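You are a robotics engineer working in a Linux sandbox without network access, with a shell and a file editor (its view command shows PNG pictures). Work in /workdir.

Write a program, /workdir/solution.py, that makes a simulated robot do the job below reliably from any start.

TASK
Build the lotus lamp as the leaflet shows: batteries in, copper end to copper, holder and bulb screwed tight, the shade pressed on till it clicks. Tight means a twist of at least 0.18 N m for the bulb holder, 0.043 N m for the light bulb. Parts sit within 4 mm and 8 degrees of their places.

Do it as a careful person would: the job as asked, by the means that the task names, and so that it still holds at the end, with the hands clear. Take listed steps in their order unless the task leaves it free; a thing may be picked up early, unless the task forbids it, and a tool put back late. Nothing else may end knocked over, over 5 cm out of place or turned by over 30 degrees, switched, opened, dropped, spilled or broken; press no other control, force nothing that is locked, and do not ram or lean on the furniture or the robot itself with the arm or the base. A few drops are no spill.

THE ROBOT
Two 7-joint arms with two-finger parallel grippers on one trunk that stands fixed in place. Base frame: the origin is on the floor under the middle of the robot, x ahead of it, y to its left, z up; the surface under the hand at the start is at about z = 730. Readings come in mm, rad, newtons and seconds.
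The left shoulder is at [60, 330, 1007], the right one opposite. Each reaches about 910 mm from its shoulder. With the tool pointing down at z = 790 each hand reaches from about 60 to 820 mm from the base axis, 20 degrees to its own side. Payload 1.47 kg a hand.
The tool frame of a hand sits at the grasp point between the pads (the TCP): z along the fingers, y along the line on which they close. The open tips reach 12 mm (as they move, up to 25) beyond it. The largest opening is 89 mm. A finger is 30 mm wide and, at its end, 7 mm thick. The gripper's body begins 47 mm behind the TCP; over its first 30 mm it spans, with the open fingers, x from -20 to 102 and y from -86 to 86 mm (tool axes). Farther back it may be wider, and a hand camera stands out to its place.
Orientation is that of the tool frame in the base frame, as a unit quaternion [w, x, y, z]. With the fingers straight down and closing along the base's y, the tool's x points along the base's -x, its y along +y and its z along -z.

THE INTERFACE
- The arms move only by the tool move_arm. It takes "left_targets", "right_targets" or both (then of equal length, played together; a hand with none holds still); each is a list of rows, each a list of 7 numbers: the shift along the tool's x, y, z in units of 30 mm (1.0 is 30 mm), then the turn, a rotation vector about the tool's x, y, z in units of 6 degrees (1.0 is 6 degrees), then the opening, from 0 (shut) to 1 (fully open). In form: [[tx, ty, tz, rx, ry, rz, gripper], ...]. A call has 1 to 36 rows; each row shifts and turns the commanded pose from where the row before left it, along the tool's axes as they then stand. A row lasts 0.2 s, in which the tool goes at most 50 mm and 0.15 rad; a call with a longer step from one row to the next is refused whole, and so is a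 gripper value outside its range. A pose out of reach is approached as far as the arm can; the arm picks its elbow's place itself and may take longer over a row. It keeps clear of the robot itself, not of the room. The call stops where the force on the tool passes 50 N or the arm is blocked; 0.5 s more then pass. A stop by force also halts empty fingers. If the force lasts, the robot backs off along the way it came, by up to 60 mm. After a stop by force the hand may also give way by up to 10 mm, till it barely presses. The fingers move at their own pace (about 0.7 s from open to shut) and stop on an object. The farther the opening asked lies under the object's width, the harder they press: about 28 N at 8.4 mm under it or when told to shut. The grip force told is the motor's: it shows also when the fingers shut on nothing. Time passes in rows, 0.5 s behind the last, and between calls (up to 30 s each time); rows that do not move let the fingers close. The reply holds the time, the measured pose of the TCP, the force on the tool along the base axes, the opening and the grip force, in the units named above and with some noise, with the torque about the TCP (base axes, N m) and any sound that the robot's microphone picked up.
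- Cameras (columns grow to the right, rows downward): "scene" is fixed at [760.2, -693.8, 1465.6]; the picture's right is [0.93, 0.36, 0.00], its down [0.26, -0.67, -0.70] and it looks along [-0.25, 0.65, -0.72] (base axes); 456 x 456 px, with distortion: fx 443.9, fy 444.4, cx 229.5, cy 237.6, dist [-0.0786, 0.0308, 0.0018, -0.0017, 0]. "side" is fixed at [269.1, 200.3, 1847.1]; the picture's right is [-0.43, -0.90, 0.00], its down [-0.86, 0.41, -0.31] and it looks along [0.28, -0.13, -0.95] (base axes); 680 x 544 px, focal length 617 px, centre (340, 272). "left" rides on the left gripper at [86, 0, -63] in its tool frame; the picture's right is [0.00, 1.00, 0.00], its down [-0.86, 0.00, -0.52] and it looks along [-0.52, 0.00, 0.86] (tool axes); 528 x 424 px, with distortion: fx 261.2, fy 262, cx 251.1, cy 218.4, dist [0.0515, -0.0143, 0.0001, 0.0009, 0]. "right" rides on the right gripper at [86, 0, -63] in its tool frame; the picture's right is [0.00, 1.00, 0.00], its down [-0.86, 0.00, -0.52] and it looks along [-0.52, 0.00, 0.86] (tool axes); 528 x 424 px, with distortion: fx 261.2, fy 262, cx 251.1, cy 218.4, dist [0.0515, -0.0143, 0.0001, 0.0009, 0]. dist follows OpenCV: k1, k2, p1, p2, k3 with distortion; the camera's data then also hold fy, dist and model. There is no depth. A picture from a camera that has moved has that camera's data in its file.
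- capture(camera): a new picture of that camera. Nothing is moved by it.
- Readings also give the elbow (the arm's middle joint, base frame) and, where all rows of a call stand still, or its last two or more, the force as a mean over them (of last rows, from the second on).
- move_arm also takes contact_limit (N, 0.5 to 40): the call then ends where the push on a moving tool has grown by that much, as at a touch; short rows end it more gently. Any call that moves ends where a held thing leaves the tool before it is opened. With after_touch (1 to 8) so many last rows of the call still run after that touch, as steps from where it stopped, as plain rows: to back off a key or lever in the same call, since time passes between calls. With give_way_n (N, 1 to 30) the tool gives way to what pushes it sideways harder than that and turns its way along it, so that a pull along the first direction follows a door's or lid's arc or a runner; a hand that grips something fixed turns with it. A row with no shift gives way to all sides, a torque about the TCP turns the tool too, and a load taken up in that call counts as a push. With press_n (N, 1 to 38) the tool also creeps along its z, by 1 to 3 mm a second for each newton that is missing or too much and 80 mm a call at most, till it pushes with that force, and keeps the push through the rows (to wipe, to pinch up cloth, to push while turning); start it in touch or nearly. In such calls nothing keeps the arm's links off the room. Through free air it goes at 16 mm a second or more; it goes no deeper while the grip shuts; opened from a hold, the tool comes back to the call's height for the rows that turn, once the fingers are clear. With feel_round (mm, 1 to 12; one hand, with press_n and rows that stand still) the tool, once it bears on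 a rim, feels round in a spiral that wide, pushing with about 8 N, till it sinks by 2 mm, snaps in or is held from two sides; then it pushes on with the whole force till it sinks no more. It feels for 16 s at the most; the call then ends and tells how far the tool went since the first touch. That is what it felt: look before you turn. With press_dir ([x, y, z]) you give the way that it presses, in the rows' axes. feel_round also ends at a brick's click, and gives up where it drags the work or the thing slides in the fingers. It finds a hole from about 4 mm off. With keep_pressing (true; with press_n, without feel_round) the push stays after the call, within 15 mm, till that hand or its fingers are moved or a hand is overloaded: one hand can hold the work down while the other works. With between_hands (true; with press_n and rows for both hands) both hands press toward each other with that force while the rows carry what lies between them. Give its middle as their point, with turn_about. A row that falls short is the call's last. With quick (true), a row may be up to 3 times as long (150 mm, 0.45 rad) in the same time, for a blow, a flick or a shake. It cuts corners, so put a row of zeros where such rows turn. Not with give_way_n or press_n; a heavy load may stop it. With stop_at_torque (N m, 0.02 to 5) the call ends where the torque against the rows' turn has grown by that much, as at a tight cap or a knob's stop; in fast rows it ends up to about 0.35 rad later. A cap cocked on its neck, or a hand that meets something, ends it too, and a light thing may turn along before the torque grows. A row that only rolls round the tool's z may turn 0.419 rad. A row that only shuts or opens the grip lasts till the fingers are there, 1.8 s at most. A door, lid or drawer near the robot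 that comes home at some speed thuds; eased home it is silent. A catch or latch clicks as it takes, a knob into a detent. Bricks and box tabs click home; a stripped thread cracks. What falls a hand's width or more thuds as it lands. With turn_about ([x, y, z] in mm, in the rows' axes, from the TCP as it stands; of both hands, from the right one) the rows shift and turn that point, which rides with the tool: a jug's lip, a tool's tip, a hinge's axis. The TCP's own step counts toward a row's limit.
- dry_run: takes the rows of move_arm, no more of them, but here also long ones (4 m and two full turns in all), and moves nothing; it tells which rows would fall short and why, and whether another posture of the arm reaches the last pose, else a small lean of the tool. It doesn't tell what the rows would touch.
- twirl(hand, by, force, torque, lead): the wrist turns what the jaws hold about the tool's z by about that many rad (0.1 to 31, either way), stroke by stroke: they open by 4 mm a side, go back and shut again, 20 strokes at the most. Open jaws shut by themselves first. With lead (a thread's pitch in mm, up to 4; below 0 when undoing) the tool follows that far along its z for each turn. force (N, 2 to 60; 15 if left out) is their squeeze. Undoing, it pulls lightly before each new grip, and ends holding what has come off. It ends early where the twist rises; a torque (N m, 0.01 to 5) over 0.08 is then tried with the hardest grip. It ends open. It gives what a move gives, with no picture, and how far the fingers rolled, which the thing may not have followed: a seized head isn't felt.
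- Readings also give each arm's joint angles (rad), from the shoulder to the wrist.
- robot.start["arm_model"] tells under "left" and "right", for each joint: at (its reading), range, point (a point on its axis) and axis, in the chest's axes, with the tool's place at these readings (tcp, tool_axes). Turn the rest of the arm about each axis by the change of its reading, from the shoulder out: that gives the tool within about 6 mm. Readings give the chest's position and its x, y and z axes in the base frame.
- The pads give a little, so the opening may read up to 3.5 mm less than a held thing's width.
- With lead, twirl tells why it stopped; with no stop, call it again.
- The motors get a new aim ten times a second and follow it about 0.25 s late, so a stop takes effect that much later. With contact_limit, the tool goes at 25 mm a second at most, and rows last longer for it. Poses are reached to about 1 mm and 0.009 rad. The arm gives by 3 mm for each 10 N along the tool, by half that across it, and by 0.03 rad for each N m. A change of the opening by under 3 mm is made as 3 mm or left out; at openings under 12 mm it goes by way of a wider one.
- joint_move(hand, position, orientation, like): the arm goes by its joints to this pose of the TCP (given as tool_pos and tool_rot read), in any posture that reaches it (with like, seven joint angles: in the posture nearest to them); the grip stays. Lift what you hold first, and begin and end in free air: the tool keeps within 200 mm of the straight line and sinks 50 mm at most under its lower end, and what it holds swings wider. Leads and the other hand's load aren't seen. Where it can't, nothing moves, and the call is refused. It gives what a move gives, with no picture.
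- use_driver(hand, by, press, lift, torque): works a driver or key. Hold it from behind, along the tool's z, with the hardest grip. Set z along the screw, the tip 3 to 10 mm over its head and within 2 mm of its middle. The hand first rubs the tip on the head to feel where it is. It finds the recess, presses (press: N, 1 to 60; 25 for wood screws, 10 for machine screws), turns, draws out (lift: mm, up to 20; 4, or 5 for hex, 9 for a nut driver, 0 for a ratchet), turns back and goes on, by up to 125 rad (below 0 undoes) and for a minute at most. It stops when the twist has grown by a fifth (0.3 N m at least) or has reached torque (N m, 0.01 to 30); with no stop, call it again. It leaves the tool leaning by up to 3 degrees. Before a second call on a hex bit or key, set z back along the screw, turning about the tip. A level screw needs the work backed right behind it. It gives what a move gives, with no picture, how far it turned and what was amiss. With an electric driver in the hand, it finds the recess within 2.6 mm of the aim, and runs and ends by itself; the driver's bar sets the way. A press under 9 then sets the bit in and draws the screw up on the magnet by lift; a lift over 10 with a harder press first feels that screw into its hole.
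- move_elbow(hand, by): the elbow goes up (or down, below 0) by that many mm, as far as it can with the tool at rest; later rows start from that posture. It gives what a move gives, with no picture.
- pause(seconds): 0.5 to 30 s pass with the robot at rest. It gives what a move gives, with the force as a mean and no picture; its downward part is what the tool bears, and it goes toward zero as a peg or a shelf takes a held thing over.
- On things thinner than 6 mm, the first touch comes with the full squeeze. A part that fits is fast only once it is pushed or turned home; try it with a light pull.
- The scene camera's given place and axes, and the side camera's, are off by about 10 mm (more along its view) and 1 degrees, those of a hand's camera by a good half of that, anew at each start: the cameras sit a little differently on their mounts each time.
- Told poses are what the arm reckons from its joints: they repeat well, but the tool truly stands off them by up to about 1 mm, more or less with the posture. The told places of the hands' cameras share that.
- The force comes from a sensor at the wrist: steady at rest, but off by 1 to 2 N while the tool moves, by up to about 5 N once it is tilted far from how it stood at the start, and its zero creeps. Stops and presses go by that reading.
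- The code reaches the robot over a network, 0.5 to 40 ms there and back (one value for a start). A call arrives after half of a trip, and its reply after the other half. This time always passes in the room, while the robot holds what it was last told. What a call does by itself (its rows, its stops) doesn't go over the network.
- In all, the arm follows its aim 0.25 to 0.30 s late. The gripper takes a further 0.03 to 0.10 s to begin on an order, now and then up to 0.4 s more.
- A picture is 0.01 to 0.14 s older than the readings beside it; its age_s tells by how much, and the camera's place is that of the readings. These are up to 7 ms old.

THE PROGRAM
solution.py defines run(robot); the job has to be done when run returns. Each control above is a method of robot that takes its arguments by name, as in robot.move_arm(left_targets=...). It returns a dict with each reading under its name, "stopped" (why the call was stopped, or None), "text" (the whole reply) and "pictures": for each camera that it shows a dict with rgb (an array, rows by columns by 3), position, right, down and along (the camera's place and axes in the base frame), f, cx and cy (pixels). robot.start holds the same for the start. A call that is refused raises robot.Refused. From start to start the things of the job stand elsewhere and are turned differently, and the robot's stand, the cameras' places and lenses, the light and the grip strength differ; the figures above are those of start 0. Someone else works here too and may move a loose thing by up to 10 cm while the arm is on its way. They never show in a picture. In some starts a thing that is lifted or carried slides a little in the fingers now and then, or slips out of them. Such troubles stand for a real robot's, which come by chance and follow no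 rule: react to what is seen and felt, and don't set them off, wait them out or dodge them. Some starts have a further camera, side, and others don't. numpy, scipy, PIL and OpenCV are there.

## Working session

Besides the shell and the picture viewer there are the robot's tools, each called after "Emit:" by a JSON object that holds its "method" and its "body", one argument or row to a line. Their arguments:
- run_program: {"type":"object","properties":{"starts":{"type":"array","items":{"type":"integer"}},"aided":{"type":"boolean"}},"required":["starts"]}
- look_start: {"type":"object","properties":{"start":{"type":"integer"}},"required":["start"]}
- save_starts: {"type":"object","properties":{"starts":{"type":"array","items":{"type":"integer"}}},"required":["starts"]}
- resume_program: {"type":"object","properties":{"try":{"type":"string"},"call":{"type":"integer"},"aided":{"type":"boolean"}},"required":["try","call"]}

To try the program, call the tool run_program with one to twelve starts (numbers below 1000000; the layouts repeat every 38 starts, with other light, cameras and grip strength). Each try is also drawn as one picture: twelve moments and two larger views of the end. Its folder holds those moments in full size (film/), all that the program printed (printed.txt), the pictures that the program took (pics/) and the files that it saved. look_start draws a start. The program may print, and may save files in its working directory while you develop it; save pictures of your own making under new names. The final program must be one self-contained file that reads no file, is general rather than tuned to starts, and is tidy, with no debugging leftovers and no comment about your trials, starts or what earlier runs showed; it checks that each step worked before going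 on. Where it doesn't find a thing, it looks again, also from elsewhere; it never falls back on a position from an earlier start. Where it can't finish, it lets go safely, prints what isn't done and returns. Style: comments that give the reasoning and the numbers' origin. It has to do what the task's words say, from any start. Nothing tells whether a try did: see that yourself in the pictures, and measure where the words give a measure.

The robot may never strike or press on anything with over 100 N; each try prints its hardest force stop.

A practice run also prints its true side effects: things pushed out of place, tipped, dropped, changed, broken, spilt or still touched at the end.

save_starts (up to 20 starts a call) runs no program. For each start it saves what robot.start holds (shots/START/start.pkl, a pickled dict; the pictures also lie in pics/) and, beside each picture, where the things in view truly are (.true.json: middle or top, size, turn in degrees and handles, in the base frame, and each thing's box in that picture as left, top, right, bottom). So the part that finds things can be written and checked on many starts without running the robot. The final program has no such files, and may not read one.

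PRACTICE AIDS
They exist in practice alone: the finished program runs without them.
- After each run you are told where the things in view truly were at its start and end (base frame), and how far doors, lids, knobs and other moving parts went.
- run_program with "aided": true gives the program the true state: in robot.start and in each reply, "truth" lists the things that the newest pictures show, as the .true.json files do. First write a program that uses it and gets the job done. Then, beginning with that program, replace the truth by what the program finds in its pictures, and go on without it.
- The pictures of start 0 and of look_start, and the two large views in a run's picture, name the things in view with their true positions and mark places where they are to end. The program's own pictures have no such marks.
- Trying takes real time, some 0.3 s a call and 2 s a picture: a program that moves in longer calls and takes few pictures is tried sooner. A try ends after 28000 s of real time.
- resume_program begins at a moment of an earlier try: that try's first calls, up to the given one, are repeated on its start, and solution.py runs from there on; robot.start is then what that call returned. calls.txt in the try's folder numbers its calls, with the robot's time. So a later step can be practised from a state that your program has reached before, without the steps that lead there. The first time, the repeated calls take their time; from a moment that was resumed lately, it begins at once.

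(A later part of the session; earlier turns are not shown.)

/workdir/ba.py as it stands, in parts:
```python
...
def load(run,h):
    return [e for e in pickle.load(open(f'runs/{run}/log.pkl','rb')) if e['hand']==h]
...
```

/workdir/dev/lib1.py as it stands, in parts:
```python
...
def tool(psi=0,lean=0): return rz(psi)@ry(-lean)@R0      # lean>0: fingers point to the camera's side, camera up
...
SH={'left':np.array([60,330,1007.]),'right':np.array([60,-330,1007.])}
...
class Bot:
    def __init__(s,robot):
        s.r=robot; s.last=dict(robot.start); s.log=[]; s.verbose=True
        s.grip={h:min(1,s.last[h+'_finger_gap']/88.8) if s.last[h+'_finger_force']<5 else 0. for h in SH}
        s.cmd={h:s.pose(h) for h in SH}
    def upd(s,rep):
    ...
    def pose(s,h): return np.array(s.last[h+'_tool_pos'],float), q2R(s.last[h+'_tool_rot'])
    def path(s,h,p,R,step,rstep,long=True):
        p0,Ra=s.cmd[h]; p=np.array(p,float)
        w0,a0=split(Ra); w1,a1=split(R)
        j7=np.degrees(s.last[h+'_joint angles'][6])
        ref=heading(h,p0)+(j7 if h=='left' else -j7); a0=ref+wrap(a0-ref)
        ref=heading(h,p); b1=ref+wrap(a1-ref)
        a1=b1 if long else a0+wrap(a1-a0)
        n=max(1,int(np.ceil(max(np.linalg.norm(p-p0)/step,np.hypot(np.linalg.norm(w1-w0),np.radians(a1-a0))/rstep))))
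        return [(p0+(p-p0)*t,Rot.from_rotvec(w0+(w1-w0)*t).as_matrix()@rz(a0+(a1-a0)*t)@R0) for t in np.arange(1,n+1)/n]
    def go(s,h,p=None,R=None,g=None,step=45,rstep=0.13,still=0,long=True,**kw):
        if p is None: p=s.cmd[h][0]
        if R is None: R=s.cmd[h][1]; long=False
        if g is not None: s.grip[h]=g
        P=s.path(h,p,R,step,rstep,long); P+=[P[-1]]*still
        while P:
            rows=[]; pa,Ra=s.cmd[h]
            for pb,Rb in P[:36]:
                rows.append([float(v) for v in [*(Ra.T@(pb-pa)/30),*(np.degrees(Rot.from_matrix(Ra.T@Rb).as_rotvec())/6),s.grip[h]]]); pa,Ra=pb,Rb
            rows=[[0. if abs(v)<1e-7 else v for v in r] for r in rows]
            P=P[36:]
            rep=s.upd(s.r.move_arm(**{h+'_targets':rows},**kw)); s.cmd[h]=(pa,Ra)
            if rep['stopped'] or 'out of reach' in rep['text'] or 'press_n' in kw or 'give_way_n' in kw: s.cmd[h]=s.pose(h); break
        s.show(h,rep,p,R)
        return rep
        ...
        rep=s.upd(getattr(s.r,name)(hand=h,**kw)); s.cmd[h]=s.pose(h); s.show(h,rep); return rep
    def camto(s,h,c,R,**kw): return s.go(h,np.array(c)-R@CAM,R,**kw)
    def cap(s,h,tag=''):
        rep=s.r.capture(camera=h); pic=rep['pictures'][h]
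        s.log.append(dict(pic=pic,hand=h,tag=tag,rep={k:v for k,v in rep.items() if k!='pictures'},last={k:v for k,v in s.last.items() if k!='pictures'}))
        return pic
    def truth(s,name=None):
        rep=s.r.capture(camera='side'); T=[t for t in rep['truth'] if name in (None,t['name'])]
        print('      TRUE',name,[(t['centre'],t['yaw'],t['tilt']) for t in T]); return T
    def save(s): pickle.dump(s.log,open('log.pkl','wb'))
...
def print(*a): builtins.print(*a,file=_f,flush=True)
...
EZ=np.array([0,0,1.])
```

```bash
cd /workdir; cat dev/e8.py; cat geo.py ortho.py ba.py mont.py tab.py
```

```text
def run(robot):
    b=Bot(robot); h='right'
    b.go('left',[400,330,1060]); b.go('left',[400,330,1060],tool(0))
    b.go(h,[400,-250,1030],tool(0))
    F=np.array([555,79,0.])
    for c,psi,side in (((384,-119),12,-1),((397,-182),192,1)):
        R=tool(psi,36); c=np.array([*c,743.])
        corner=c-dirv(psi)*3-EZ*6.2
        p=corner-R@np.array([-15,0,25.])
        b.go(h,p+EZ*100,R,g=28/89); b.go(h,p+EZ*15); b.go(h,p,step=5,contact_limit=5); b.go(h,g=0,still=1)
        inhand=b.pose(h)[1].T@(c-b.pose(h)[0])
        b.go(h,p+EZ*120); b.cap(h)
        R=Rot.from_rotvec(dirv(24)*np.radians(-10*side)).as_matrix()@tool(24,36)
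        seat=F+dirv(114)*25*side+EZ*751
        p=seat-R@inhand
        b.go(h,p+EZ*110-dirv(24)*90,R)
        b.go(h,p+EZ*30-dirv(24)*60)
        b.go(h,p+EZ*20); b.cap(h)
        b.go(h,p-EZ*4,step=3,contact_limit=4); b.cap(h); b.truth('battery')
        b.go(h,still=5,press_n=15,press_dir=list(R.T@-EZ)); b.truth('battery')
        b.go(h,g=18/89,still=2); b.cap(h)
        b.go(h,p+EZ*20); b.go(h,p+EZ*30-dirv(24)*60); b.cap(h); b.truth('battery')
        b.go(h,p+EZ*110-dirv(24)*90)
        b.go(h,[400,-200,900],tool(0))
    b.save()
import numpy as np, cv2, json, pickle
def cam(d):
    return d
def ray(c,uv):
    uv=np.asarray(uv,float).reshape(-1,1,2)
    K=np.array([[c['f'],0,c['cx']],[0,c.get('fy',c['f']),c['cy']],[0,0,1]])
    n=cv2.undistortPoints(uv,K,np.array(c.get('dist',[0]*5),float)).reshape(-1,2)
    R=np.array([c['right'],c['down'],c['along']]).T
    d=np.c_[n,np.ones(len(n))]@R.T
    return d/np.linalg.norm(d,axis=1)[:,None]
def onz(c,uv,z):
    d=ray(c,uv); p=np.array(c['position'])
    return p+d*((z-p[2])/d[:,2])[:,None]
def tri(obs):
    A=np.zeros((3,3)); b=np.zeros(3)
    for c,uv in obs:
        d=ray(c,uv)[0]; M=np.eye(3)-np.outer(d,d); A+=M; b+=M@np.array(c['position'])
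    return np.linalg.solve(A,b)
def proj(c,P):
    P=np.asarray(P,float).reshape(-1,3)
    R=np.array([c['right'],c['down'],c['along']])
    q=(P-np.array(c['position']))@R.T
    K=np.array([[c['f'],0,c['cx']],[0,c.get('fy',c['f']),c['cy']],[0,0,1]])
    return cv2.projectPoints(q,np.zeros(3),np.zeros(3),K,np.array(c.get('dist',[0]*5),float))[0].reshape(-1,2)
from geo import *
from mont import mont
from scipy.spatial.transform import Rotation as Rot
def fix(c,x):
    c=dict(c); R=np.array([c['right'],c['down'],c['along']]).T
    c['position']=np.array(c['position'])+R@x[:3]; R=R@Rot.from_rotvec(np.radians(x[3:])).as_matrix()
    c['right'],c['down'],c['along']=R.T; return c
def ld(f,x):
    c=fix(json.load(open(f+'.json')),np.array(x)); c['bgr']=cv2.imread(f+'.png'); return c
def plane(c,o,a,b,half,S,grid=10,gamma=0.7):
    u,v=np.meshgrid(np.arange(-half*S,half*S)/S,np.arange(-half*S,half*S)/S)
    P=np.array(o)+u[...,None]*np.array(a)-v[...,None]*np.array(b)
    uv=proj(c,P.reshape(-1,3)).reshape(*u.shape,2).astype(np.float32)
    w=cv2.remap(c['bgr'],uv[...,0],uv[...,1],cv2.INTER_CUBIC); w=(255*(w/255.)**gamma).astype(np.uint8)
    if grid:
        for k in range(-half//grid*grid,half+1,grid):
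            col=(0,0,255) if k==0 else (160,100,0)
            q=int((k+half)*S); o2=w.copy(); cv2.line(o2,(q,0),(q,2000),col,1); cv2.line(o2,(0,q),(2000,q),col,1); w=cv2.addWeighted(w,.5,o2,.5,0)
    return w
X0=[-2.293,4.602,7.982,0.698,0.541,-0.063]
if __name__=='__main__':
    f=lambda n: ld(f'runs/005_start0/pics/{n}_right',X0)
    ex,ey,ez=np.eye(3)
    ims=[plane(f('040'),[455,-309,747],ex,ey,40,6),plane(f('042'),[340,-368,752],ex,ey,40,6),plane(f('044'),[532,-85,770],ex,ey,40,6),plane(f('033'),[532,-85,756],np.array([-.36,.93,0]),ez,40,6),
     plane(f('037'),[410,-275,746],ex,ey,40,6),plane(f('033'),[384,-119,743],ex,ey,40,6),
     plane(ld('runs/006_start0/pics/027_right',X0),[555,79,756],np.array([np.cos(.4189),np.sin(.4189),0]),np.array([-np.sin(.4189),np.cos(.4189),0]),40,6),
     plane(ld('runs/006_start0/pics/025_right',X0),[555,79,948],np.array([-np.sin(.4189),np.cos(.4189),0]),ez,40,6)]
    mont(ims,4,'tmp/a.png')
import pickle,sys,numpy as np,cv2
from scipy.spatial.transform import Rotation as Rot
from scipy.optimize import least_squares
from scipy.sparse import lil_matrix
np.set_printoptions(precision=3,suppress=True,linewidth=150)
def q2R(q): return Rot.from_quat([q[1],q[2],q[3],q[0]]).as_matrix()
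def Kof(c): return np.array([[c['f'],0,c['cx']],[0,c['fy'],c['cy']],[0,0,1]])
def load(run,h):
    return [e for e in pickle.load(open(f'runs/{run}/log.pkl','rb')) if e['hand']==h]
def nominal(L,h):
    ts=[];Rs=[]
    for e in L:
        c=e['pic']; p=np.array(e['last'][h+'_tool_pos']); R=q2R(e['last'][h+'_tool_rot'])
        ts.append(R.T@(c['position']-p)); Rs.append(R.T@np.array([c['right'],c['down'],c['along']]).T)
    return np.mean(ts,0),Rot.from_matrix(Rs).mean().as_matrix(),np.std(ts,0)
def ba(run,h):
    L=load(run,h); t0,R0,sd=nominal(L,h)
    L=[e for e in L if e['tag']=='b']
    sift=cv2.SIFT_create(contrastThreshold=0.015)
    F=[]
    for e in L:
        c=e['pic']; g=cv2.cvtColor(c['rgb'],cv2.COLOR_RGB2GRAY)
        m=np.full(g.shape,255,np.uint8); m[260:,:170]=0; m[260:,340:]=0
        k,d=sift.detectAndCompute(g,m)
        uv=np.array([x.pt for x in k])-0.25
        n=cv2.undistortPoints(uv.reshape(-1,1,2),Kof(c),np.array(c['dist'],float)).reshape(-1,2)
        Rc=np.array([c['right'],c['down'],c['along']]).T; U,_,V=np.linalg.svd(Rc)
        F.append((np.c_[n,np.ones(len(n))],d,np.array(c['position']),U@V))
    pairs=[]
    bf=cv2.BFMatcher()
    for i in range(len(F)):
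        for j in range(i):
            for a,b in bf.knnMatch(F[i][1],F[j][1],2):
                if a.distance<0.7*b.distance: pairs.append((i,j,*F[i][0][a.queryIdx],*F[j][0][a.trainIdx]))
    P=np.array(pairs); I=P[:,0].astype(int); J=P[:,1].astype(int)
    C=np.array([f[2] for f in F]); RR=np.array([f[3] for f in F])
    def res(x,full=False):
        dR=Rot.from_rotvec(np.radians(x[3:6])).as_matrix()
        c=C+RR@x[:3]; R=RR@dR
        a=np.einsum('nij,nj->ni',R[I],P[:,2:5]); b=np.einsum('nij,nj->ni',R[J],P[:,5:8])
        a/=np.linalg.norm(a,axis=1)[:,None]; b/=np.linalg.norm(b,axis=1)[:,None]
        t=c[J]-c[I]; t/=np.linalg.norm(t,axis=1)[:,None]
        na=np.cross(t,a); nb=np.cross(t,b)
        return 261*np.einsum('ni,ni->n',na,b)/np.sqrt((na**2).sum(1)+(nb**2).sum(1))
    x=np.zeros(6)
    for sc in (5,2,0.7,0.3): s=least_squares(res,x,loss='cauchy',f_scale=sc); x=s.x
    r=res(x); ok=abs(r)<1
    cov=np.linalg.inv(s.jac.T@s.jac)*0.3**2
    t=t0+R0@x[:3]; R=R0@Rot.from_rotvec(np.radians(x[3:])).as_matrix()
    print(run,h,'nom',t0,'n',len(r),ok.sum(),'rms',r[ok].std().round(2),'x',x,'sd',np.sqrt(np.diag(cov)),'t',t)
    return t,R,t0,R0
if __name__=='__main__':
    out={}
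    for a in sys.argv[1:]:
        run,h=a.split(':'); out[(run,h)]=ba(run,h)
    print(out[(run,h)][3], Rot.from_matrix(out[(run,h)][3]).as_euler('xyz',degrees=True))
    pickle.dump(out,open('tmp/ba.pkl','wb'))
import sys, cv2, numpy as np
def mont(imgs, cols, out, scale=1.0, labels=None):
    imgs=[cv2.resize(i,None,fx=scale,fy=scale,interpolation=cv2.INTER_AREA if scale<1 else cv2.INTER_CUBIC) for i in imgs]
    h=max(i.shape[0] for i in imgs); w=max(i.shape[1] for i in imgs)
    rows=(len(imgs)+cols-1)//cols
    M=np.zeros((rows*h,cols*w,3),np.uint8)
    for k,i in enumerate(imgs):
        r,c=divmod(k,cols); M[r*h:r*h+i.shape[0],c*w:c*w+i.shape[1]]=i
        if labels: cv2.putText(M,str(labels[k]),(c*w+4,r*h+16),cv2.FONT_HERSHEY_SIMPLEX,0.55,(0,255,255),2)
    cv2.imwrite(out,M)
if __name__=='__main__':
    out=sys.argv[1]; cols=int(sys.argv[2]); scale=float(sys.argv[3]); fs=sys.argv[4:]
    mont([cv2.imread(f) for f in fs],cols,out,scale,[f.split('/')[-1][:-4] if 'shots' not in f else f.split('/')[1] for f in fs])
import json,glob,collections,pickle
import numpy as np
T={}
for s in range(38):
    th={}
    for f in glob.glob(f'shots/{s}/pics/*.true.json'):
        for t in json.load(open(f))['things']:
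            th[(t['name'],tuple(t['centre']))]=t
    T[s]=list(th.values())
by=collections.defaultdict(list)
for s in T:
    for t in T[s]: by[t['name']].append((s,t))
for n,l in by.items():
    c=np.array([t['centre'] for s,t in l])
    print(n,len(l),c.min(0),c.max(0),set(tuple(t['size']) for s,t in l),collections.Counter(t['tilt'] for s,t in l), set(k for s,t in l for k in t))
for s in range(38):
    d=pickle.load(open(f'shots/{s}/start.pkl','rb'))
    f=[t for t in T[s] if t['name']=='lamp foot'][0]
    print(s,f['centre'],f['yaw'],f['foot_top_z'],d['left_tool_pos'],d['right_tool_pos'],d['chest position'],list(d['pictures']), d['pictures']['left']['f'],d['pictures']['left']['rgb'].shape, d['pictures']['right']['f'])
```

View /workdir/start0/pics/000_scene.png

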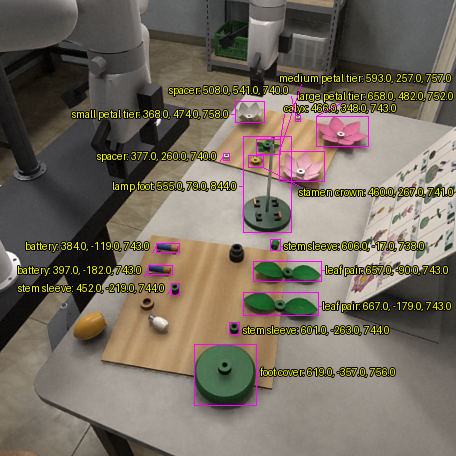

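```bash
cd /workdir; ls runs/004_start0/pics/*.png | wc -l; ls runs/005_start0/pics/*.png | tr '\n' ' '; ls tmp; cat leaf.py; cat shots/0/pics/000_scene.true.json | head -c 1500
```

```text
19
runs/005_start0/pics/000_left.png runs/005_start0/pics/000_right.png runs/005_start0/pics/000_scene.png runs/005_start0/pics/000_side.png runs/005_start0/pics/003_left.png runs/005_start0/pics/005_left.png runs/005_start0/pics/007_left.png runs/005_start0/pics/010_left.png runs/005_start0/pics/012_left.png runs/005_start0/pics/014_left.png runs/005_start0/pics/018_left.png runs/005_start0/pics/020_left.png runs/005_start0/pics/025_left.png runs/005_start0/pics/029_left.png runs/005_start0/pics/033_right.png runs/005_start0/pics/035_right.png runs/005_start0/pics/037_right.png runs/005_start0/pics/040_right.png runs/005_start0/pics/042_right.png runs/005_start0/pics/044_right.png runs/005_start0/pics/047_right.png runs/005_start0/pics/049_right.png runs/005_start0/pics/051_right.png a.png
b.png
ba.pkl
c.png
leaf.png
import glob,sys
from geo import *
fs=sorted(glob.glob('runs/004_start0/pics/0[0-9][0-9]_left.png')+glob.glob('runs/004_start0/pics/0[0-9][0-9]_right.png'))
fs=[f for f in fs if '000_' not in f]
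S=3.0
up=np.array([0.5,0,0.866]); n=np.array([-0.866,0,0.5])
W,H=int(440*S),int(310*S)
u,v=np.meshgrid(np.arange(W),np.arange(H))
P=np.array([805,295,731.])+np.array([0,-1,0])*(u[...,None]/S)+up*((H-v[...,None])/S)
best=np.full((H,W),-1e9); out=np.zeros((H,W,3),np.uint8)
for f in fs:
    c=json.load(open(f[:-4]+'.json')); im=cv2.imread(f)
    uv=proj(c,P.reshape(-1,3)).reshape(H,W,2).astype(np.float32)
    w=cv2.remap(im,uv[...,0],uv[...,1],cv2.INTER_CUBIC)
    d=np.linalg.norm(P-np.array(c['position']),axis=2)
    ok=(uv[...,0]>0)&(uv[...,0]<527)&(uv[...,1]>0)&(uv[...,1]<423)&((uv[...,1]<265)|(abs(uv[...,0]-251)<100))
    sc=np.where(ok,-d,-1e9); m=sc>best; out[m]=w[m]; best[m]=sc[m]
cv2.imwrite('tmp/leaf.png',out)
{"time_s": 0.0, "things": [{"name": "lamp foot", "centre": [555.0, 79.0, 844.0], "size": [120.0, 120.0, 228.0], "yaw": 114.0, "tilt": 0, "foot_top_z": [730.0, 958.0], "box": [243, 136, 291, 232]}, {"name": "battery", "centre": [384.0, -119.0, 743.0], "size": [14.0, 14.0, 50.0], "yaw": -78.0, "tilt": 90, "foot_top_z": [735.0, 751.0], "box": [156, 243, 179, 252]}, {"name": "battery", "centre": [397.0, -182.0, 743.0], "size": [14.0, 14.0, 50.0], "yaw": -78.0, "tilt": 90, "foot_top_z": [735.0, 751.0], "box": [148, 265, 172, 274]}, {"name": "foot cover", "centre": [619.0, -357.0, 756.0], "size": [111.0, 108.0, 40.0], "yaw": 93.0, "tilt": 0, "foot_top_z": [736.0, 776.0], "box": [194, 344, 256, 405]}, {"name": "stem sleeve", "centre": [601.0, -263.0, 744.0], "size": [18.0, 18.0, 16.0], "yaw": 143.0, "tilt": 0, "foot_top_z": [736.0, 752.0], "box": [229, 322, 239, 334]}, {"name": "leaf pair", "centre": [657.0, -90.0, 743.0], "size": [153.0, 42.0, 15.0], "yaw": 23.0, "tilt": 11, "foot_top_z": [721.0, 765.0], "box": [253, 261, 321, 281]}, {"name": "stem sleeve", "centre":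 [452.0, -219.0, 744.0], "size": [18.0, 18.0, 16.0], "yaw": -13.0, "tilt": 0, "foot_top_z": [736.0, 752.0], "box": [171, 283, 179, 295]}, {"name": "leaf pair", "centre": [667.0, -179.0, 743.0], "size": [153.0, 42.0, 15.0], "yaw": -168.0, "tilt": 0, "foot_top_z": [736.0, 751.0], "box": [243, 292, 318, 315]}, {"name": "stem sleeve", "centre": [606.0, -17.0, 738.0], "size": [18.0, 18.0, 16.0], "yaw": -177.0, "tilt": 90, "f
```

View /workdir/tmp/leaf.png

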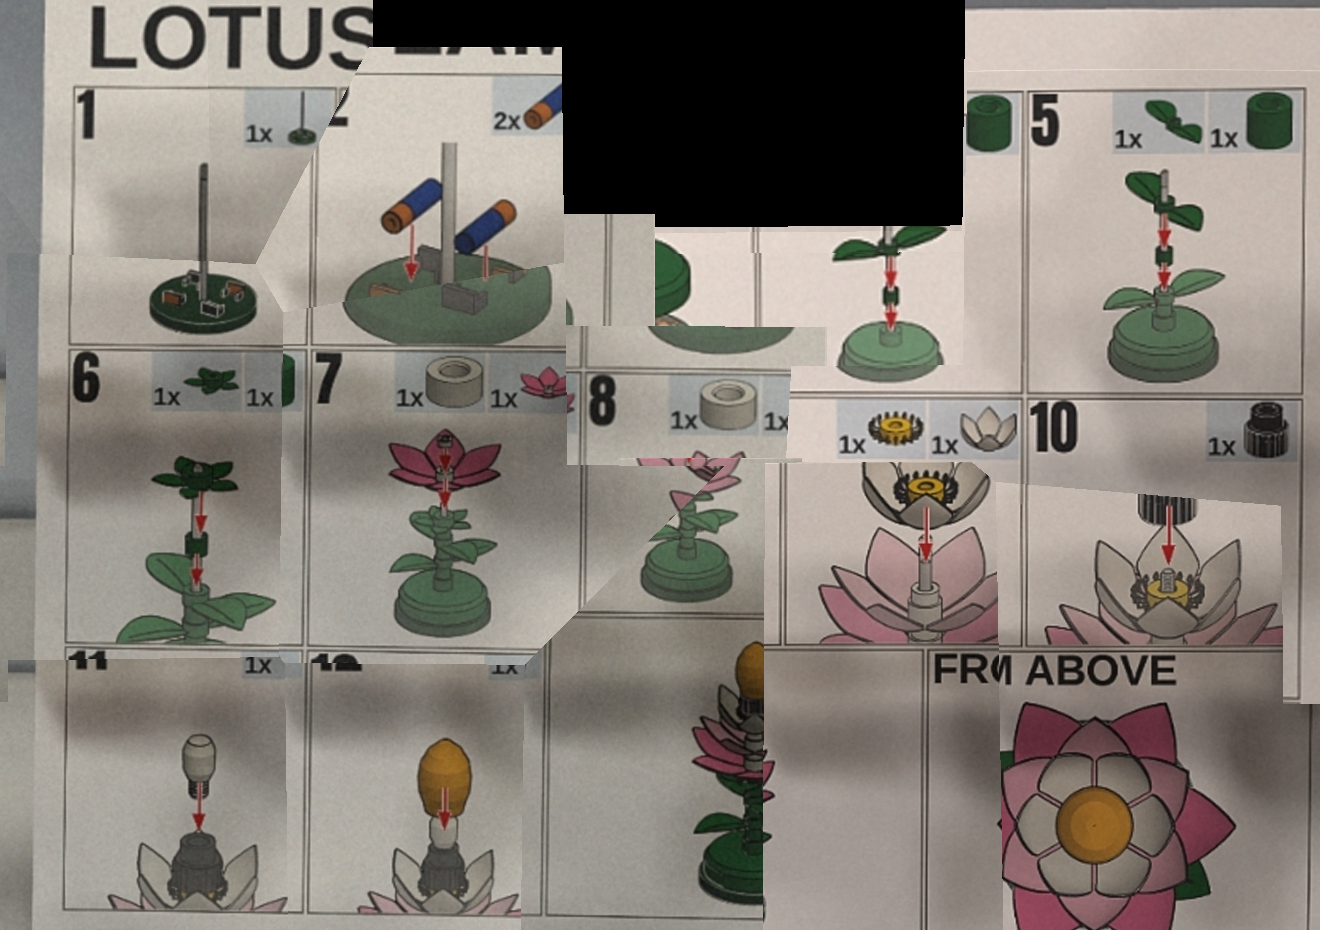

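```bash
cd /workdir; python3 mont.py tmp/a.png 3 1.0 runs/005_start0/pics/0{03,10,18,33,37,40,44,47,51}_*.png
```

```text
(no output)
```

View /workdir/tmp/a.png

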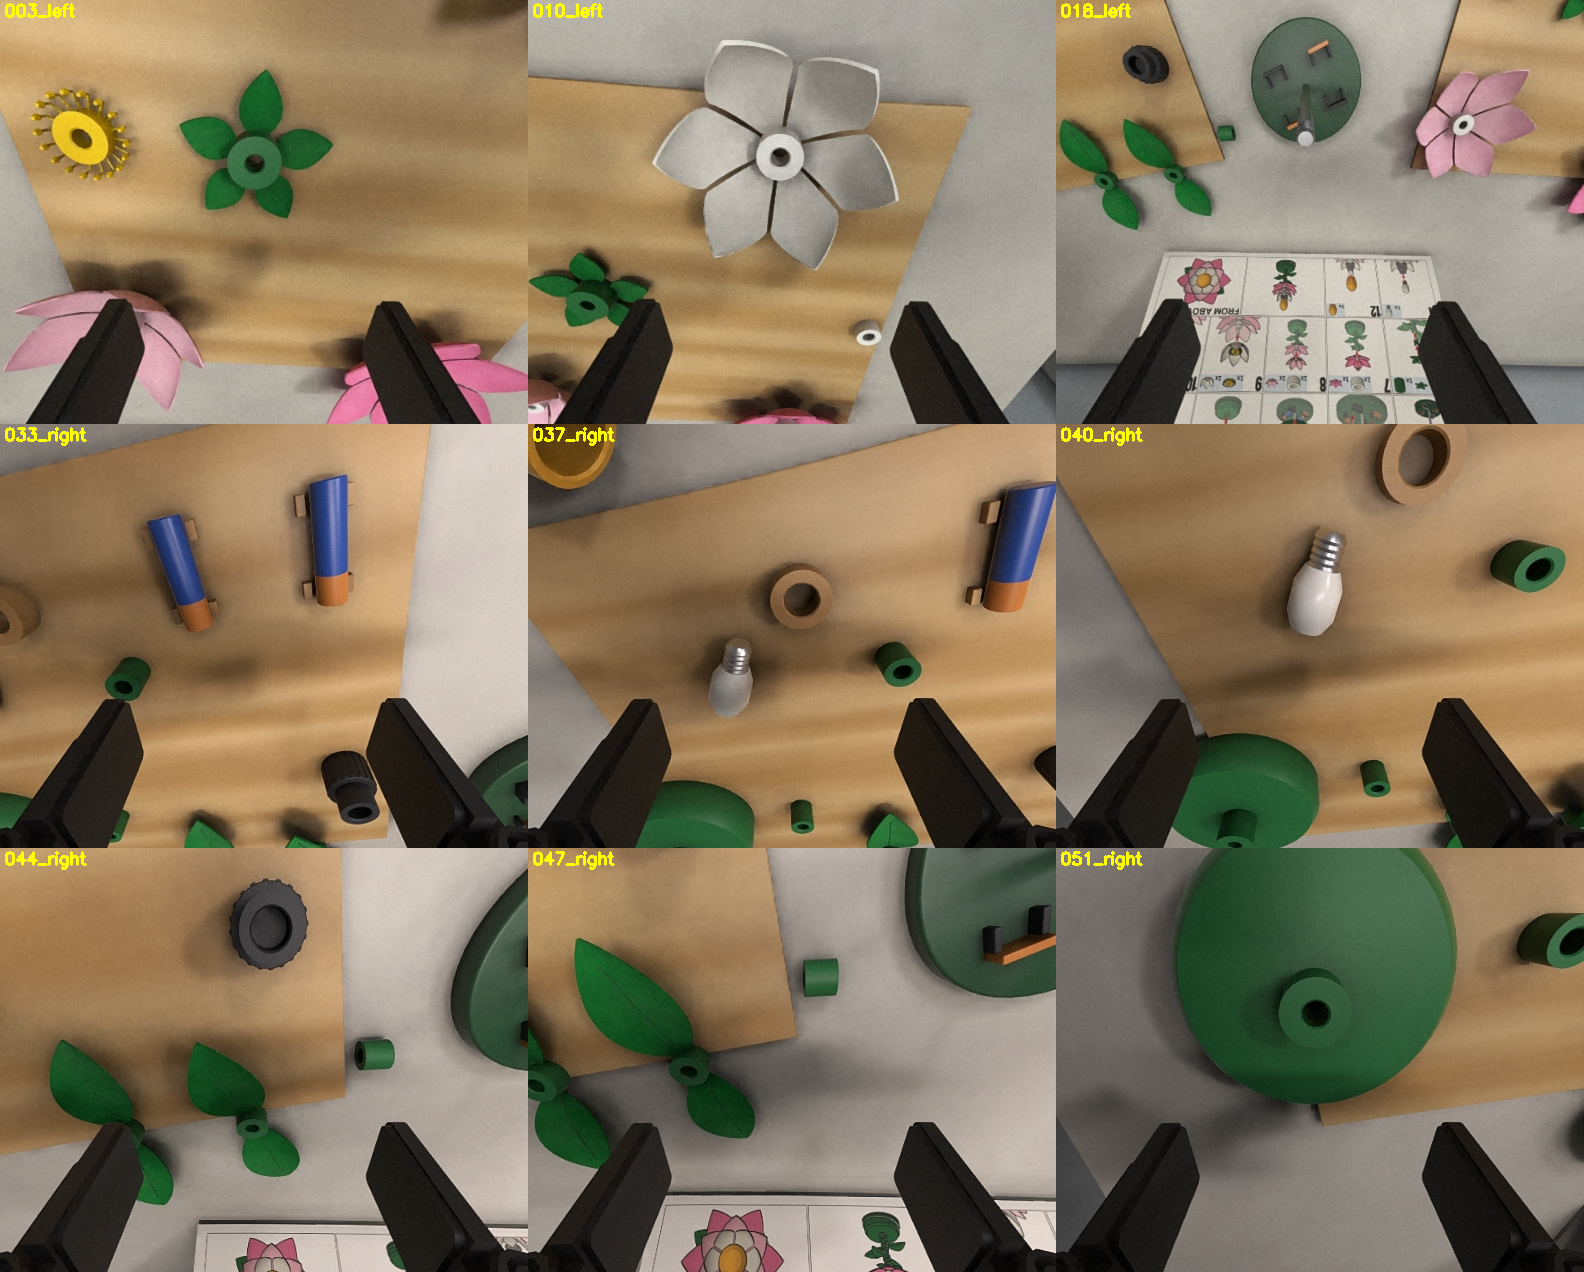

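```bash
cd /workdir; python3 - <<'E'
import json,glob
th={}
for f in glob.glob('shots/0/pics/*.true.json'):
    for t in json.load(open(f))['things']: th[(t['name'],tuple(t['centre']))]=t
for t in th.values(): print(t['name'],t['centre'],t['size'],t['yaw'],t['tilt'],t['foot_top_z'])
E
sed -e 's/p0,Ra=s.cmd\[h\]; p=np.array(p,float)/p0,Ra=s.cmd[h]; p=np.array(p,float)/' dev/lib1.py > dev/lib2.py
python3 - <<'E'
s=open('/workdir/dev/lib2.py').read()
s=s.replace("""        if p is None: p=s.cmd[h][0]
        if R is None: R=s.cmd[h][1]; long=False
""","""        if p is not None and sync: 
            if R is None: R=s.aim[h]; long=False
            s.cmd[h]=s.pose(h)
        if p is None: p=s.cmd[h][0]
        if R is None: R=s.cmd[h][1]; long=False
        else: s.aim[h]=R
""").replace("still=0,long=True,**kw","still=0,long=True,sync=True,**kw").replace("s.cmd={h:s.pose(h) for h in SH}","s.cmd={h:s.pose(h) for h in SH}; s.aim={h:s.pose(h)[1] for h in SH}")
s=s.replace("    def camto(","""    def fine(s,h,p,R=None,**kw):
        s.go(h,p,R,**kw)
        for k in range(3):
            e=np.linalg.norm(s.pose(h)[0]-p)
            if e<0.4: break
            s.go(h,p)
        if e>3: raise RuntimeError('short')
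    def camto(""")
open('/workdir/dev/lib2.py','w').write(s)
E
cat > dev/e9.py <<'E'
def run(robot):
    b=Bot(robot)
    b.go('left',[400,330,1060]); b.go('left',[400,330,1060],tool(0))
    b.go('right',[400,-250,1030],tool(0))
    F=np.array([555,79,0.])
    def stack(h,name,c,tip,psi,psi2,w,bottom,open_):
        print('==',name)
        p=np.array([*c,tip+25.]); R=tool(psi)
        b.go(h,[*c,900],R,g=open_/89); b.fine(h,p+EZ*30); b.cap(h); b.go(h,p,step=5,contact_limit=4); b.go(h,g=0,still=1)
        q=b.pose(h)[0]; dz=q[2]-bottom
        b.go(h,[*c,850]); b.cap(h)
        z=958+dz
        b.go(h,[*(0.6*np.array(c)+0.4*SH[h][:2]+[100,0]),z+25]); b.go(h,F+EZ*(z+25),tool(psi2)); b.fine(h,F+EZ*(z+4)); b.cap(h)
        r=b.go(h,F+EZ*(z-18),step=4,contact_limit=3)
        if r['stopped']:
            b.go(h,still=2,press_n=8,feel_round=4)
            b.go(h,b.pose(h)[0]-EZ*12,step=4,contact_limit=5)
        b.cap(h)
        b.go(h,g=open_/89,still=3); b.cap(h); b.truth(name); b.truth('lamp foot')
        b.go(h,F+EZ*(z+25))
        b.go(h,[400,SH[h][1]*.8,z+25],tool(0))
    stack('right','foot cover',(619,-357),763,0,40,23,736,40)
    stack('right','stem sleeve',(601,-263),738,0,40,18,736,30)
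    stack('right','leaf pair',(667,-179),739,12,-6,20,736,34)
    stack('right','stem sleeve',(452,-219),738,0,40,18,736,30)
    stack('left','calyx',(466,348),743,0,-20,26,736,36)
    stack('left','large petal tier',(658,482),744,0,-20,22,736,30)
    stack('left','spacer',(508,541),737.5,0,-20,18,736,30)
    stack('left','small petal tier',(368,474),744,0,-20,22,736,30)
    stack('left','stamen crown',(460,267),738,0,-20,43,736,54)
    b.save()
E
cat dev/lib2.py dev/e9.py > solution.py
```

```text
lamp foot [555.0, 79.0, 844.0] [120.0, 120.0, 228.0] 114.0 0 [730.0, 958.0]
battery [384.0, -119.0, 743.0] [14.0, 14.0, 50.0] -78.0 90 [735.0, 751.0]
battery [397.0, -182.0, 743.0] [14.0, 14.0, 50.0] -78.0 90 [735.0, 751.0]
foot cover [619.0, -357.0, 756.0] [111.0, 108.0, 40.0] 93.0 0 [736.0, 776.0]
stem sleeve [601.0, -263.0, 744.0] [18.0, 18.0, 16.0] 143.0 0 [736.0, 752.0]
leaf pair [657.0, -90.0, 743.0] [153.0, 42.0, 15.0] 23.0 11 [721.0, 765.0]
stem sleeve [452.0, -219.0, 744.0] [18.0, 18.0, 16.0] -13.0 0 [736.0, 752.0]
leaf pair [667.0, -179.0, 743.0] [153.0, 42.0, 15.0] -168.0 0 [736.0, 751.0]
stem sleeve [606.0, -17.0, 738.0] [18.0, 18.0, 16.0] -177.0 90 [727.0, 750.0]
calyx [466.0, 348.0, 743.0] [70.0, 74.0, 14.0] 173.0 0 [736.0, 750.0]
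large petal tier [658.0, 482.0, 752.0] [161.0, 139.0, 31.0] -62.0 0 [736.0, 767.0]
spacer [508.0, 541.0, 740.0] [18.0, 18.0, 9.0] 50.0 0 [736.0, 745.0]
medium petal tier [593.0, 257.0, 757.0] [123.0, 107.0, 41.0] 151.0 0 [736.0, 777.0]
spacer [377.0, 260.0, 740.0] [18.0, 18.0, 9.0] -16.0 0 [736.0, 745.0]
small petal tier [368.0, 474.0, 758.0] [92.0, 82.0, 45.0] -39.0 0 [736.0, 781.0]
stamen crown [460.0, 267.0, 741.0] [43.0, 43.0, 10.0] -97.0 0 [736.0, 746.0]
```

Emit:
{"method": "run_program", "body": {
  "starts": [0],
  "aided": true
}}

```text
start 0: the program ran to its end; ended at 323 s after 229 calls; force stops 0; side effects: none; picture: runs/012_start0/film.png
truly, at the start (base frame, mm): lamp foot middle [555.0, 79.0, 844.0], turned 114.0 degrees; battery middle [384.0, -119.0, 743.0], turned -78.0 degrees; battery middle [397.0, -182.0, 743.0], turned -78.0 degrees; foot cover middle [619.0, -357.0, 756.0], turned 93.0 degrees; stem sleeve middle [601.0, -263.0, 744.0], turned 143.0 degrees; leaf pair middle [657.0, -90.0, 743.0], turned 23.0 degrees; stem sleeve middle [452.0, -219.0, 744.0], turned -13.0 degrees; leaf pair middle [667.0, -179.0, 743.0], turned -168.0 degrees; stem sleeve middle [606.0, -17.0, 738.0], turned -177.0 degrees; calyx middle [466.0, 348.0, 743.0], turned 173.0 degrees; large petal tier middle [658.0, 482.0, 752.0], turned -62.0 degrees; spacer middle [508.0, 541.0, 740.0], turned 50.0 degrees; medium petal tier middle [593.0, 257.0, 757.0], turned 151.0 degrees; spacer middle [377.0, 260.0, 740.0], turned -16.0 degrees; small petal tier middle [368.0, 474.0, 758.0], turned -39.0 degrees; stamen crown middle [460.0, 267.0, 741.0], turned -97.0 degrees
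truly, at the end (base frame, mm): lamp foot middle [555.0, 78.0, 844.0], turned 115.0 degrees; battery middle [382.0, -115.0, 743.0], turned -78.0 degrees; battery middle [396.0, -179.0, 743.0], turned -78.0 degrees; foot cover middle [555.0, 78.0, 764.0], turned 144.0 degrees; stem sleeve middle [554.0, 78.0, 792.0], turned -164.0 degrees; leaf pair middle [657.0, -87.0, 743.0], turned 22.0 degrees; leaf pair middle [555.0, 79.0, 807.0], turned 171.0 degrees; stem sleeve middle [606.0, -17.0, 738.0], turned -177.0 degrees; calyx middle [552.0, 81.0, 835.0], turned 148.0 degrees; large petal tier middle [555.0, 79.0, 857.0], turned -92.0 degrees; spacer middle [555.0, 79.0, 862.0], turned 34.0 degrees; medium petal tier middle [593.0, 257.0, 757.0], turned 151.0 degrees; spacer middle [377.0, 260.0, 740.0], turned -16.0 degrees; small petal tier middle [555.0, 78.0, 889.0], turned -57.0 degrees; stamen crown middle [555.0, 78.0, 887.0], turned -118.0 degrees; bulb holder middle [537.0, -82.0, 752.0], turned -174.0 degrees
```

```bash
cd /workdir; ls runs/012_start0; cut -c1-260 runs/012_start0/log.txt | grep -v "^[lr] .* e \[.*\] [0-9.]* F .*t [0-9.]* $" | head -80
```

```text
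calls.txt
film
film.png
log.pkl
log.txt
pics
printed.txt
solution.py
== foot cover
r [555.   79.4 991.8] e [ 0.   0.4 -0.3] 0.12 F [-0.2, 0.2, 0.5] T [-0.05, -0.04, -0.01] gap 39.6 0.1 j7 -0.07 t 33.7 ['heard: thud']
      TRUE foot cover [([555.0, 79.0, 764.0], 144.0, 0)]
      TRUE lamp foot [([555.0, 79.0, 844.0], 114.0, 0)]
== stem sleeve
r [555.2  78.9 965.8] e [ 0.2 -0.1  0.1] 0.35 F [0.0, 0.1, 0.6] T [-0.02, -0.01, -0.01] gap 29.7 0.0 j7 -0.10 t 60.0 ['heard: thud']
      TRUE stem sleeve [([556.0, 79.0, 792.0], -164.0, 0), ([451.0, -217.0, 744.0], -13.0, 0), ([606.0, -17.0, 738.0], -177.0, 90)]
      TRUE lamp foot [([555.0, 79.0, 844.0], 114.0, 0)]
== leaf pair
r [554.8  78.6 967.4] e [-0.2 -0.4 -0.2] 0.19 F [-0.3, -0.2, 0.6] T [0.03, -0.05, 0.0] gap 34.0 0.1 j7 0.67 t 84.3 ['heard: thud']
      TRUE leaf pair [([657.0, -87.0, 743.0], 22.0, 11), ([556.0, 79.0, 807.0], 171.0, 0)]
      TRUE lamp foot [([555.0, 79.0, 844.0], 114.0, 0)]
== stem sleeve
r [555.1  79.3 983.9] e [ 0.1  0.3 17. ] 0.26 F [0.6, 0.7, 0.6] T [-0.02, -0.06, -0.01] gap 17.5 28.0 j7 -0.14 t 107.8 ["stopped in row 4 (right hand): the force on the tool changed by as much as was asked; the commanded pose now lies on the row's line, as far
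r [553.5  74.  912.9] e [ -1.6  -5.3 -71. ] 1.21 F [4.3, 5.9, 7.6] T [0.04, -0.23, 0.04] gap 17.2 27.9 j7 -0.15 t 132.1 ['the right tool went since the first touch: [-1.9, -5.6, 1.3]']
r [554.4  76.2 912. ] e [ 0.9  2.2 11.1] 0.73 F [2.7, 3.7, 0.2] T [0.01, -0.06, 0.0] gap 17.2 28.3 j7 -0.15 t 133.2 ["stopped in row 3 (right hand): the force on the tool changed by as much as was asked; the commanded pose now lies on the row's line, as far al
      TRUE stem sleeve [([555.0, 77.0, 792.0], -164.0, 0), ([555.0, 77.0, 820.0], 12.0, 0), ([606.0, -17.0, 738.0], -177.0, 90)]
      TRUE lamp foot [([555.0, 77.0, 844.0], 114.0, 0)]
== calyx
l [554.5  79.  990. ] e [-0.5  0.  18.7] 0.39 F [0.0, -0.7, 0.6] T [0.06, -0.02, 0.01] gap 25.7 27.6 j7 0.09 t 155.6 ["stopped in row 3 (left hand): the force on the tool changed by as much as was asked; the commanded pose now lies on the row's line, as far al
l [551.1  78.2 912.5] e [ -3.4  -0.8 -77.5] 0.43 F [-0.5, 0.0, 0.9] T [0.02, -0.04, 0.02] gap 25.7 28.0 j7 0.08 t 166.0 ['the left tool went since the first touch: [-3.6, -0.7, -77.5]', 'stopped in row 3 (left hand): it sank and bears again, or is held from tw
l [551.2  78.2 912.5] e [ 0.1  0.  12. ] 0.37 F [-0.8, 0.2, 0.6] T [0.02, -0.05, 0.01] gap 25.7 27.9 j7 0.08 t 167.0 ["stopped in row 2 (left hand): the force on the tool changed by as much as was asked; the commanded pose now lies on the row's line, as far al
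      TRUE calyx [([552.0, 80.0, 835.0], 148.0, 0)]
      TRUE lamp foot [([555.0, 77.0, 844.0], 114.0, 0)]
== large petal tier
l [554.4  78.8 990.8] e [-0.6 -0.2 17.7] 0.37 F [0.0, -1.1, 0.5] T [0.02, -0.05, 0.01] gap 20.8 28.4 j7 0.07 t 192.1 ["stopped in row 4 (left hand): the force on the tool changed by as much as was asked; the commanded pose now lies on the row's line, as far al
l [554.6  77.9 912.3] e [-0.1  0.1 12. ] 0.52 F [0.0, -4.0, 0.7] T [0.04, -0.05, 0.02] gap 20.8 28.0 j7 0.06 t 205.7 ["stopped in row 2 (left hand): the force on the tool changed by as much as was asked; the commanded pose now lies on the row's line, as far al
      TRUE large petal tier [([556.0, 77.0, 857.0], -92.0, 0)]
      TRUE lamp foot [([555.0, 77.0, 844.0], 114.0, 0)]
== spacer
l [554.6  78.7 984.1] e [-0.4 -0.3 17.7] 0.39 F [-0.2, -0.6, 0.4] T [0.05, -0.06, 0.02] gap 18.2 27.9 j7 0.05 t 226.1 ["stopped in row 4 (left hand): the force on the tool changed by as much as was asked; the commanded pose now lies on the row's line, as far a
l [554.1  77.9 912.5] e [ -0.5  -0.8 -71.6] 0.47 F [1.2, 4.1, 8.1] T [-0.16, 0.03, -0.09] gap 18.2 27.9 j7 0.04 t 250.3 ['the left tool went since the first touch: [-0.5, 0.0, 0.0]']
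l [554.2  78.1 912.5] e [ 0.1  0.2 12. ] 0.79 F [-0.5, -1.1, 1.0] T [0.03, -0.01, 0.01] gap 18.2 28.4 j7 0.04 t 251.3 ["stopped in row 3 (left hand): the force on the tool changed by as much as was asked; the commanded pose now lies on the row's line, as far a
      TRUE spacer [([555.0, 78.0, 862.0], 33.0, 0), ([377.0, 260.0, 740.0], -16.0, 0)]
      TRUE lamp foot [([555.0, 78.0, 844.0], 114.0, 0)]
== small petal tier
l [368.6 474.3 774.1] e [0.6 0.3 5.1] 0.26 F [-0.3, -0.1, 0.1] T [0.02, -0.03, 0.0] gap 30.0 0.0 j7 -0.42 t 261.8 ["stopped in row 7 (left hand): the force on the tool changed by as much as was asked; the commanded pose now lies on the row's line, as far along
l [555.1  78.9 995.9] e [ 0.1 -0.1 17.7] 0.41 F [-0.5, -0.7, 0.0] T [0.02, -0.05, 0.01] gap 21.4 28.1 j7 0.08 t 274.8 ["stopped in row 3 (left hand): the force on the tool changed by as much as was asked; the commanded pose now lies on the row's line, as far a
l [554.8  78.1 912.5] e [ 0.1 -0.1  7.7] 0.24 F [-0.2, -3.8, 0.5] T [-0.04, -0.04, 0.01] gap 21.4 27.6 j7 0.07 t 288.6 ["stopped in row 3 (left hand): the force on the tool changed by as much as was asked; the commanded pose now lies on the row's line, as far 
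      TRUE small petal tier [([555.0, 78.0, 889.0], -57.0, 0)]
      TRUE lamp foot [([555.0, 78.0, 844.0], 115.0, 0)]
== stamen crown
l [554.9  78.1 984.1] e [-0.1 -0.9 17.1] 0.18 F [-0.5, -0.3, 0.1] T [0.05, -0.03, 0.02] gap 42.2 27.0 j7 0.09 t 310.6 ["stopped in row 4 (left hand): the force on the tool changed by as much as was asked; the commanded pose now lies on the row's line, as far a
l [554.5  77.7 912.6] e [ -0.4  -0.4 -71.5] 0.47 F [0.0, -0.8, 0.3] T [0.07, -0.05, 0.01] gap 42.2 28.3 j7 0.07 t 317.5 ['the left tool went since the first touch: [-0.5, -0.2, -71.8]', 'stopped in row 3 (left hand): it sank and bears again, or is held from tw
l [554.4  77.8 912.6] e [-0.1  0.1 12. ] 0.31 F [-0.8, -0.1, 0.7] T [0.04, -0.07, 0.0] gap 42.2 27.5 j7 0.07 t 318.4 ["stopped in row 2 (left hand): the force on the tool changed by as much as was asked; the commanded pose now lies on the row's line, as far al
      TRUE stamen crown [([555.0, 78.0, 888.0], -118.0, 1)]
      TRUE lamp foot [([555.0, 78.0, 844.0], 115.0, 0)]
```

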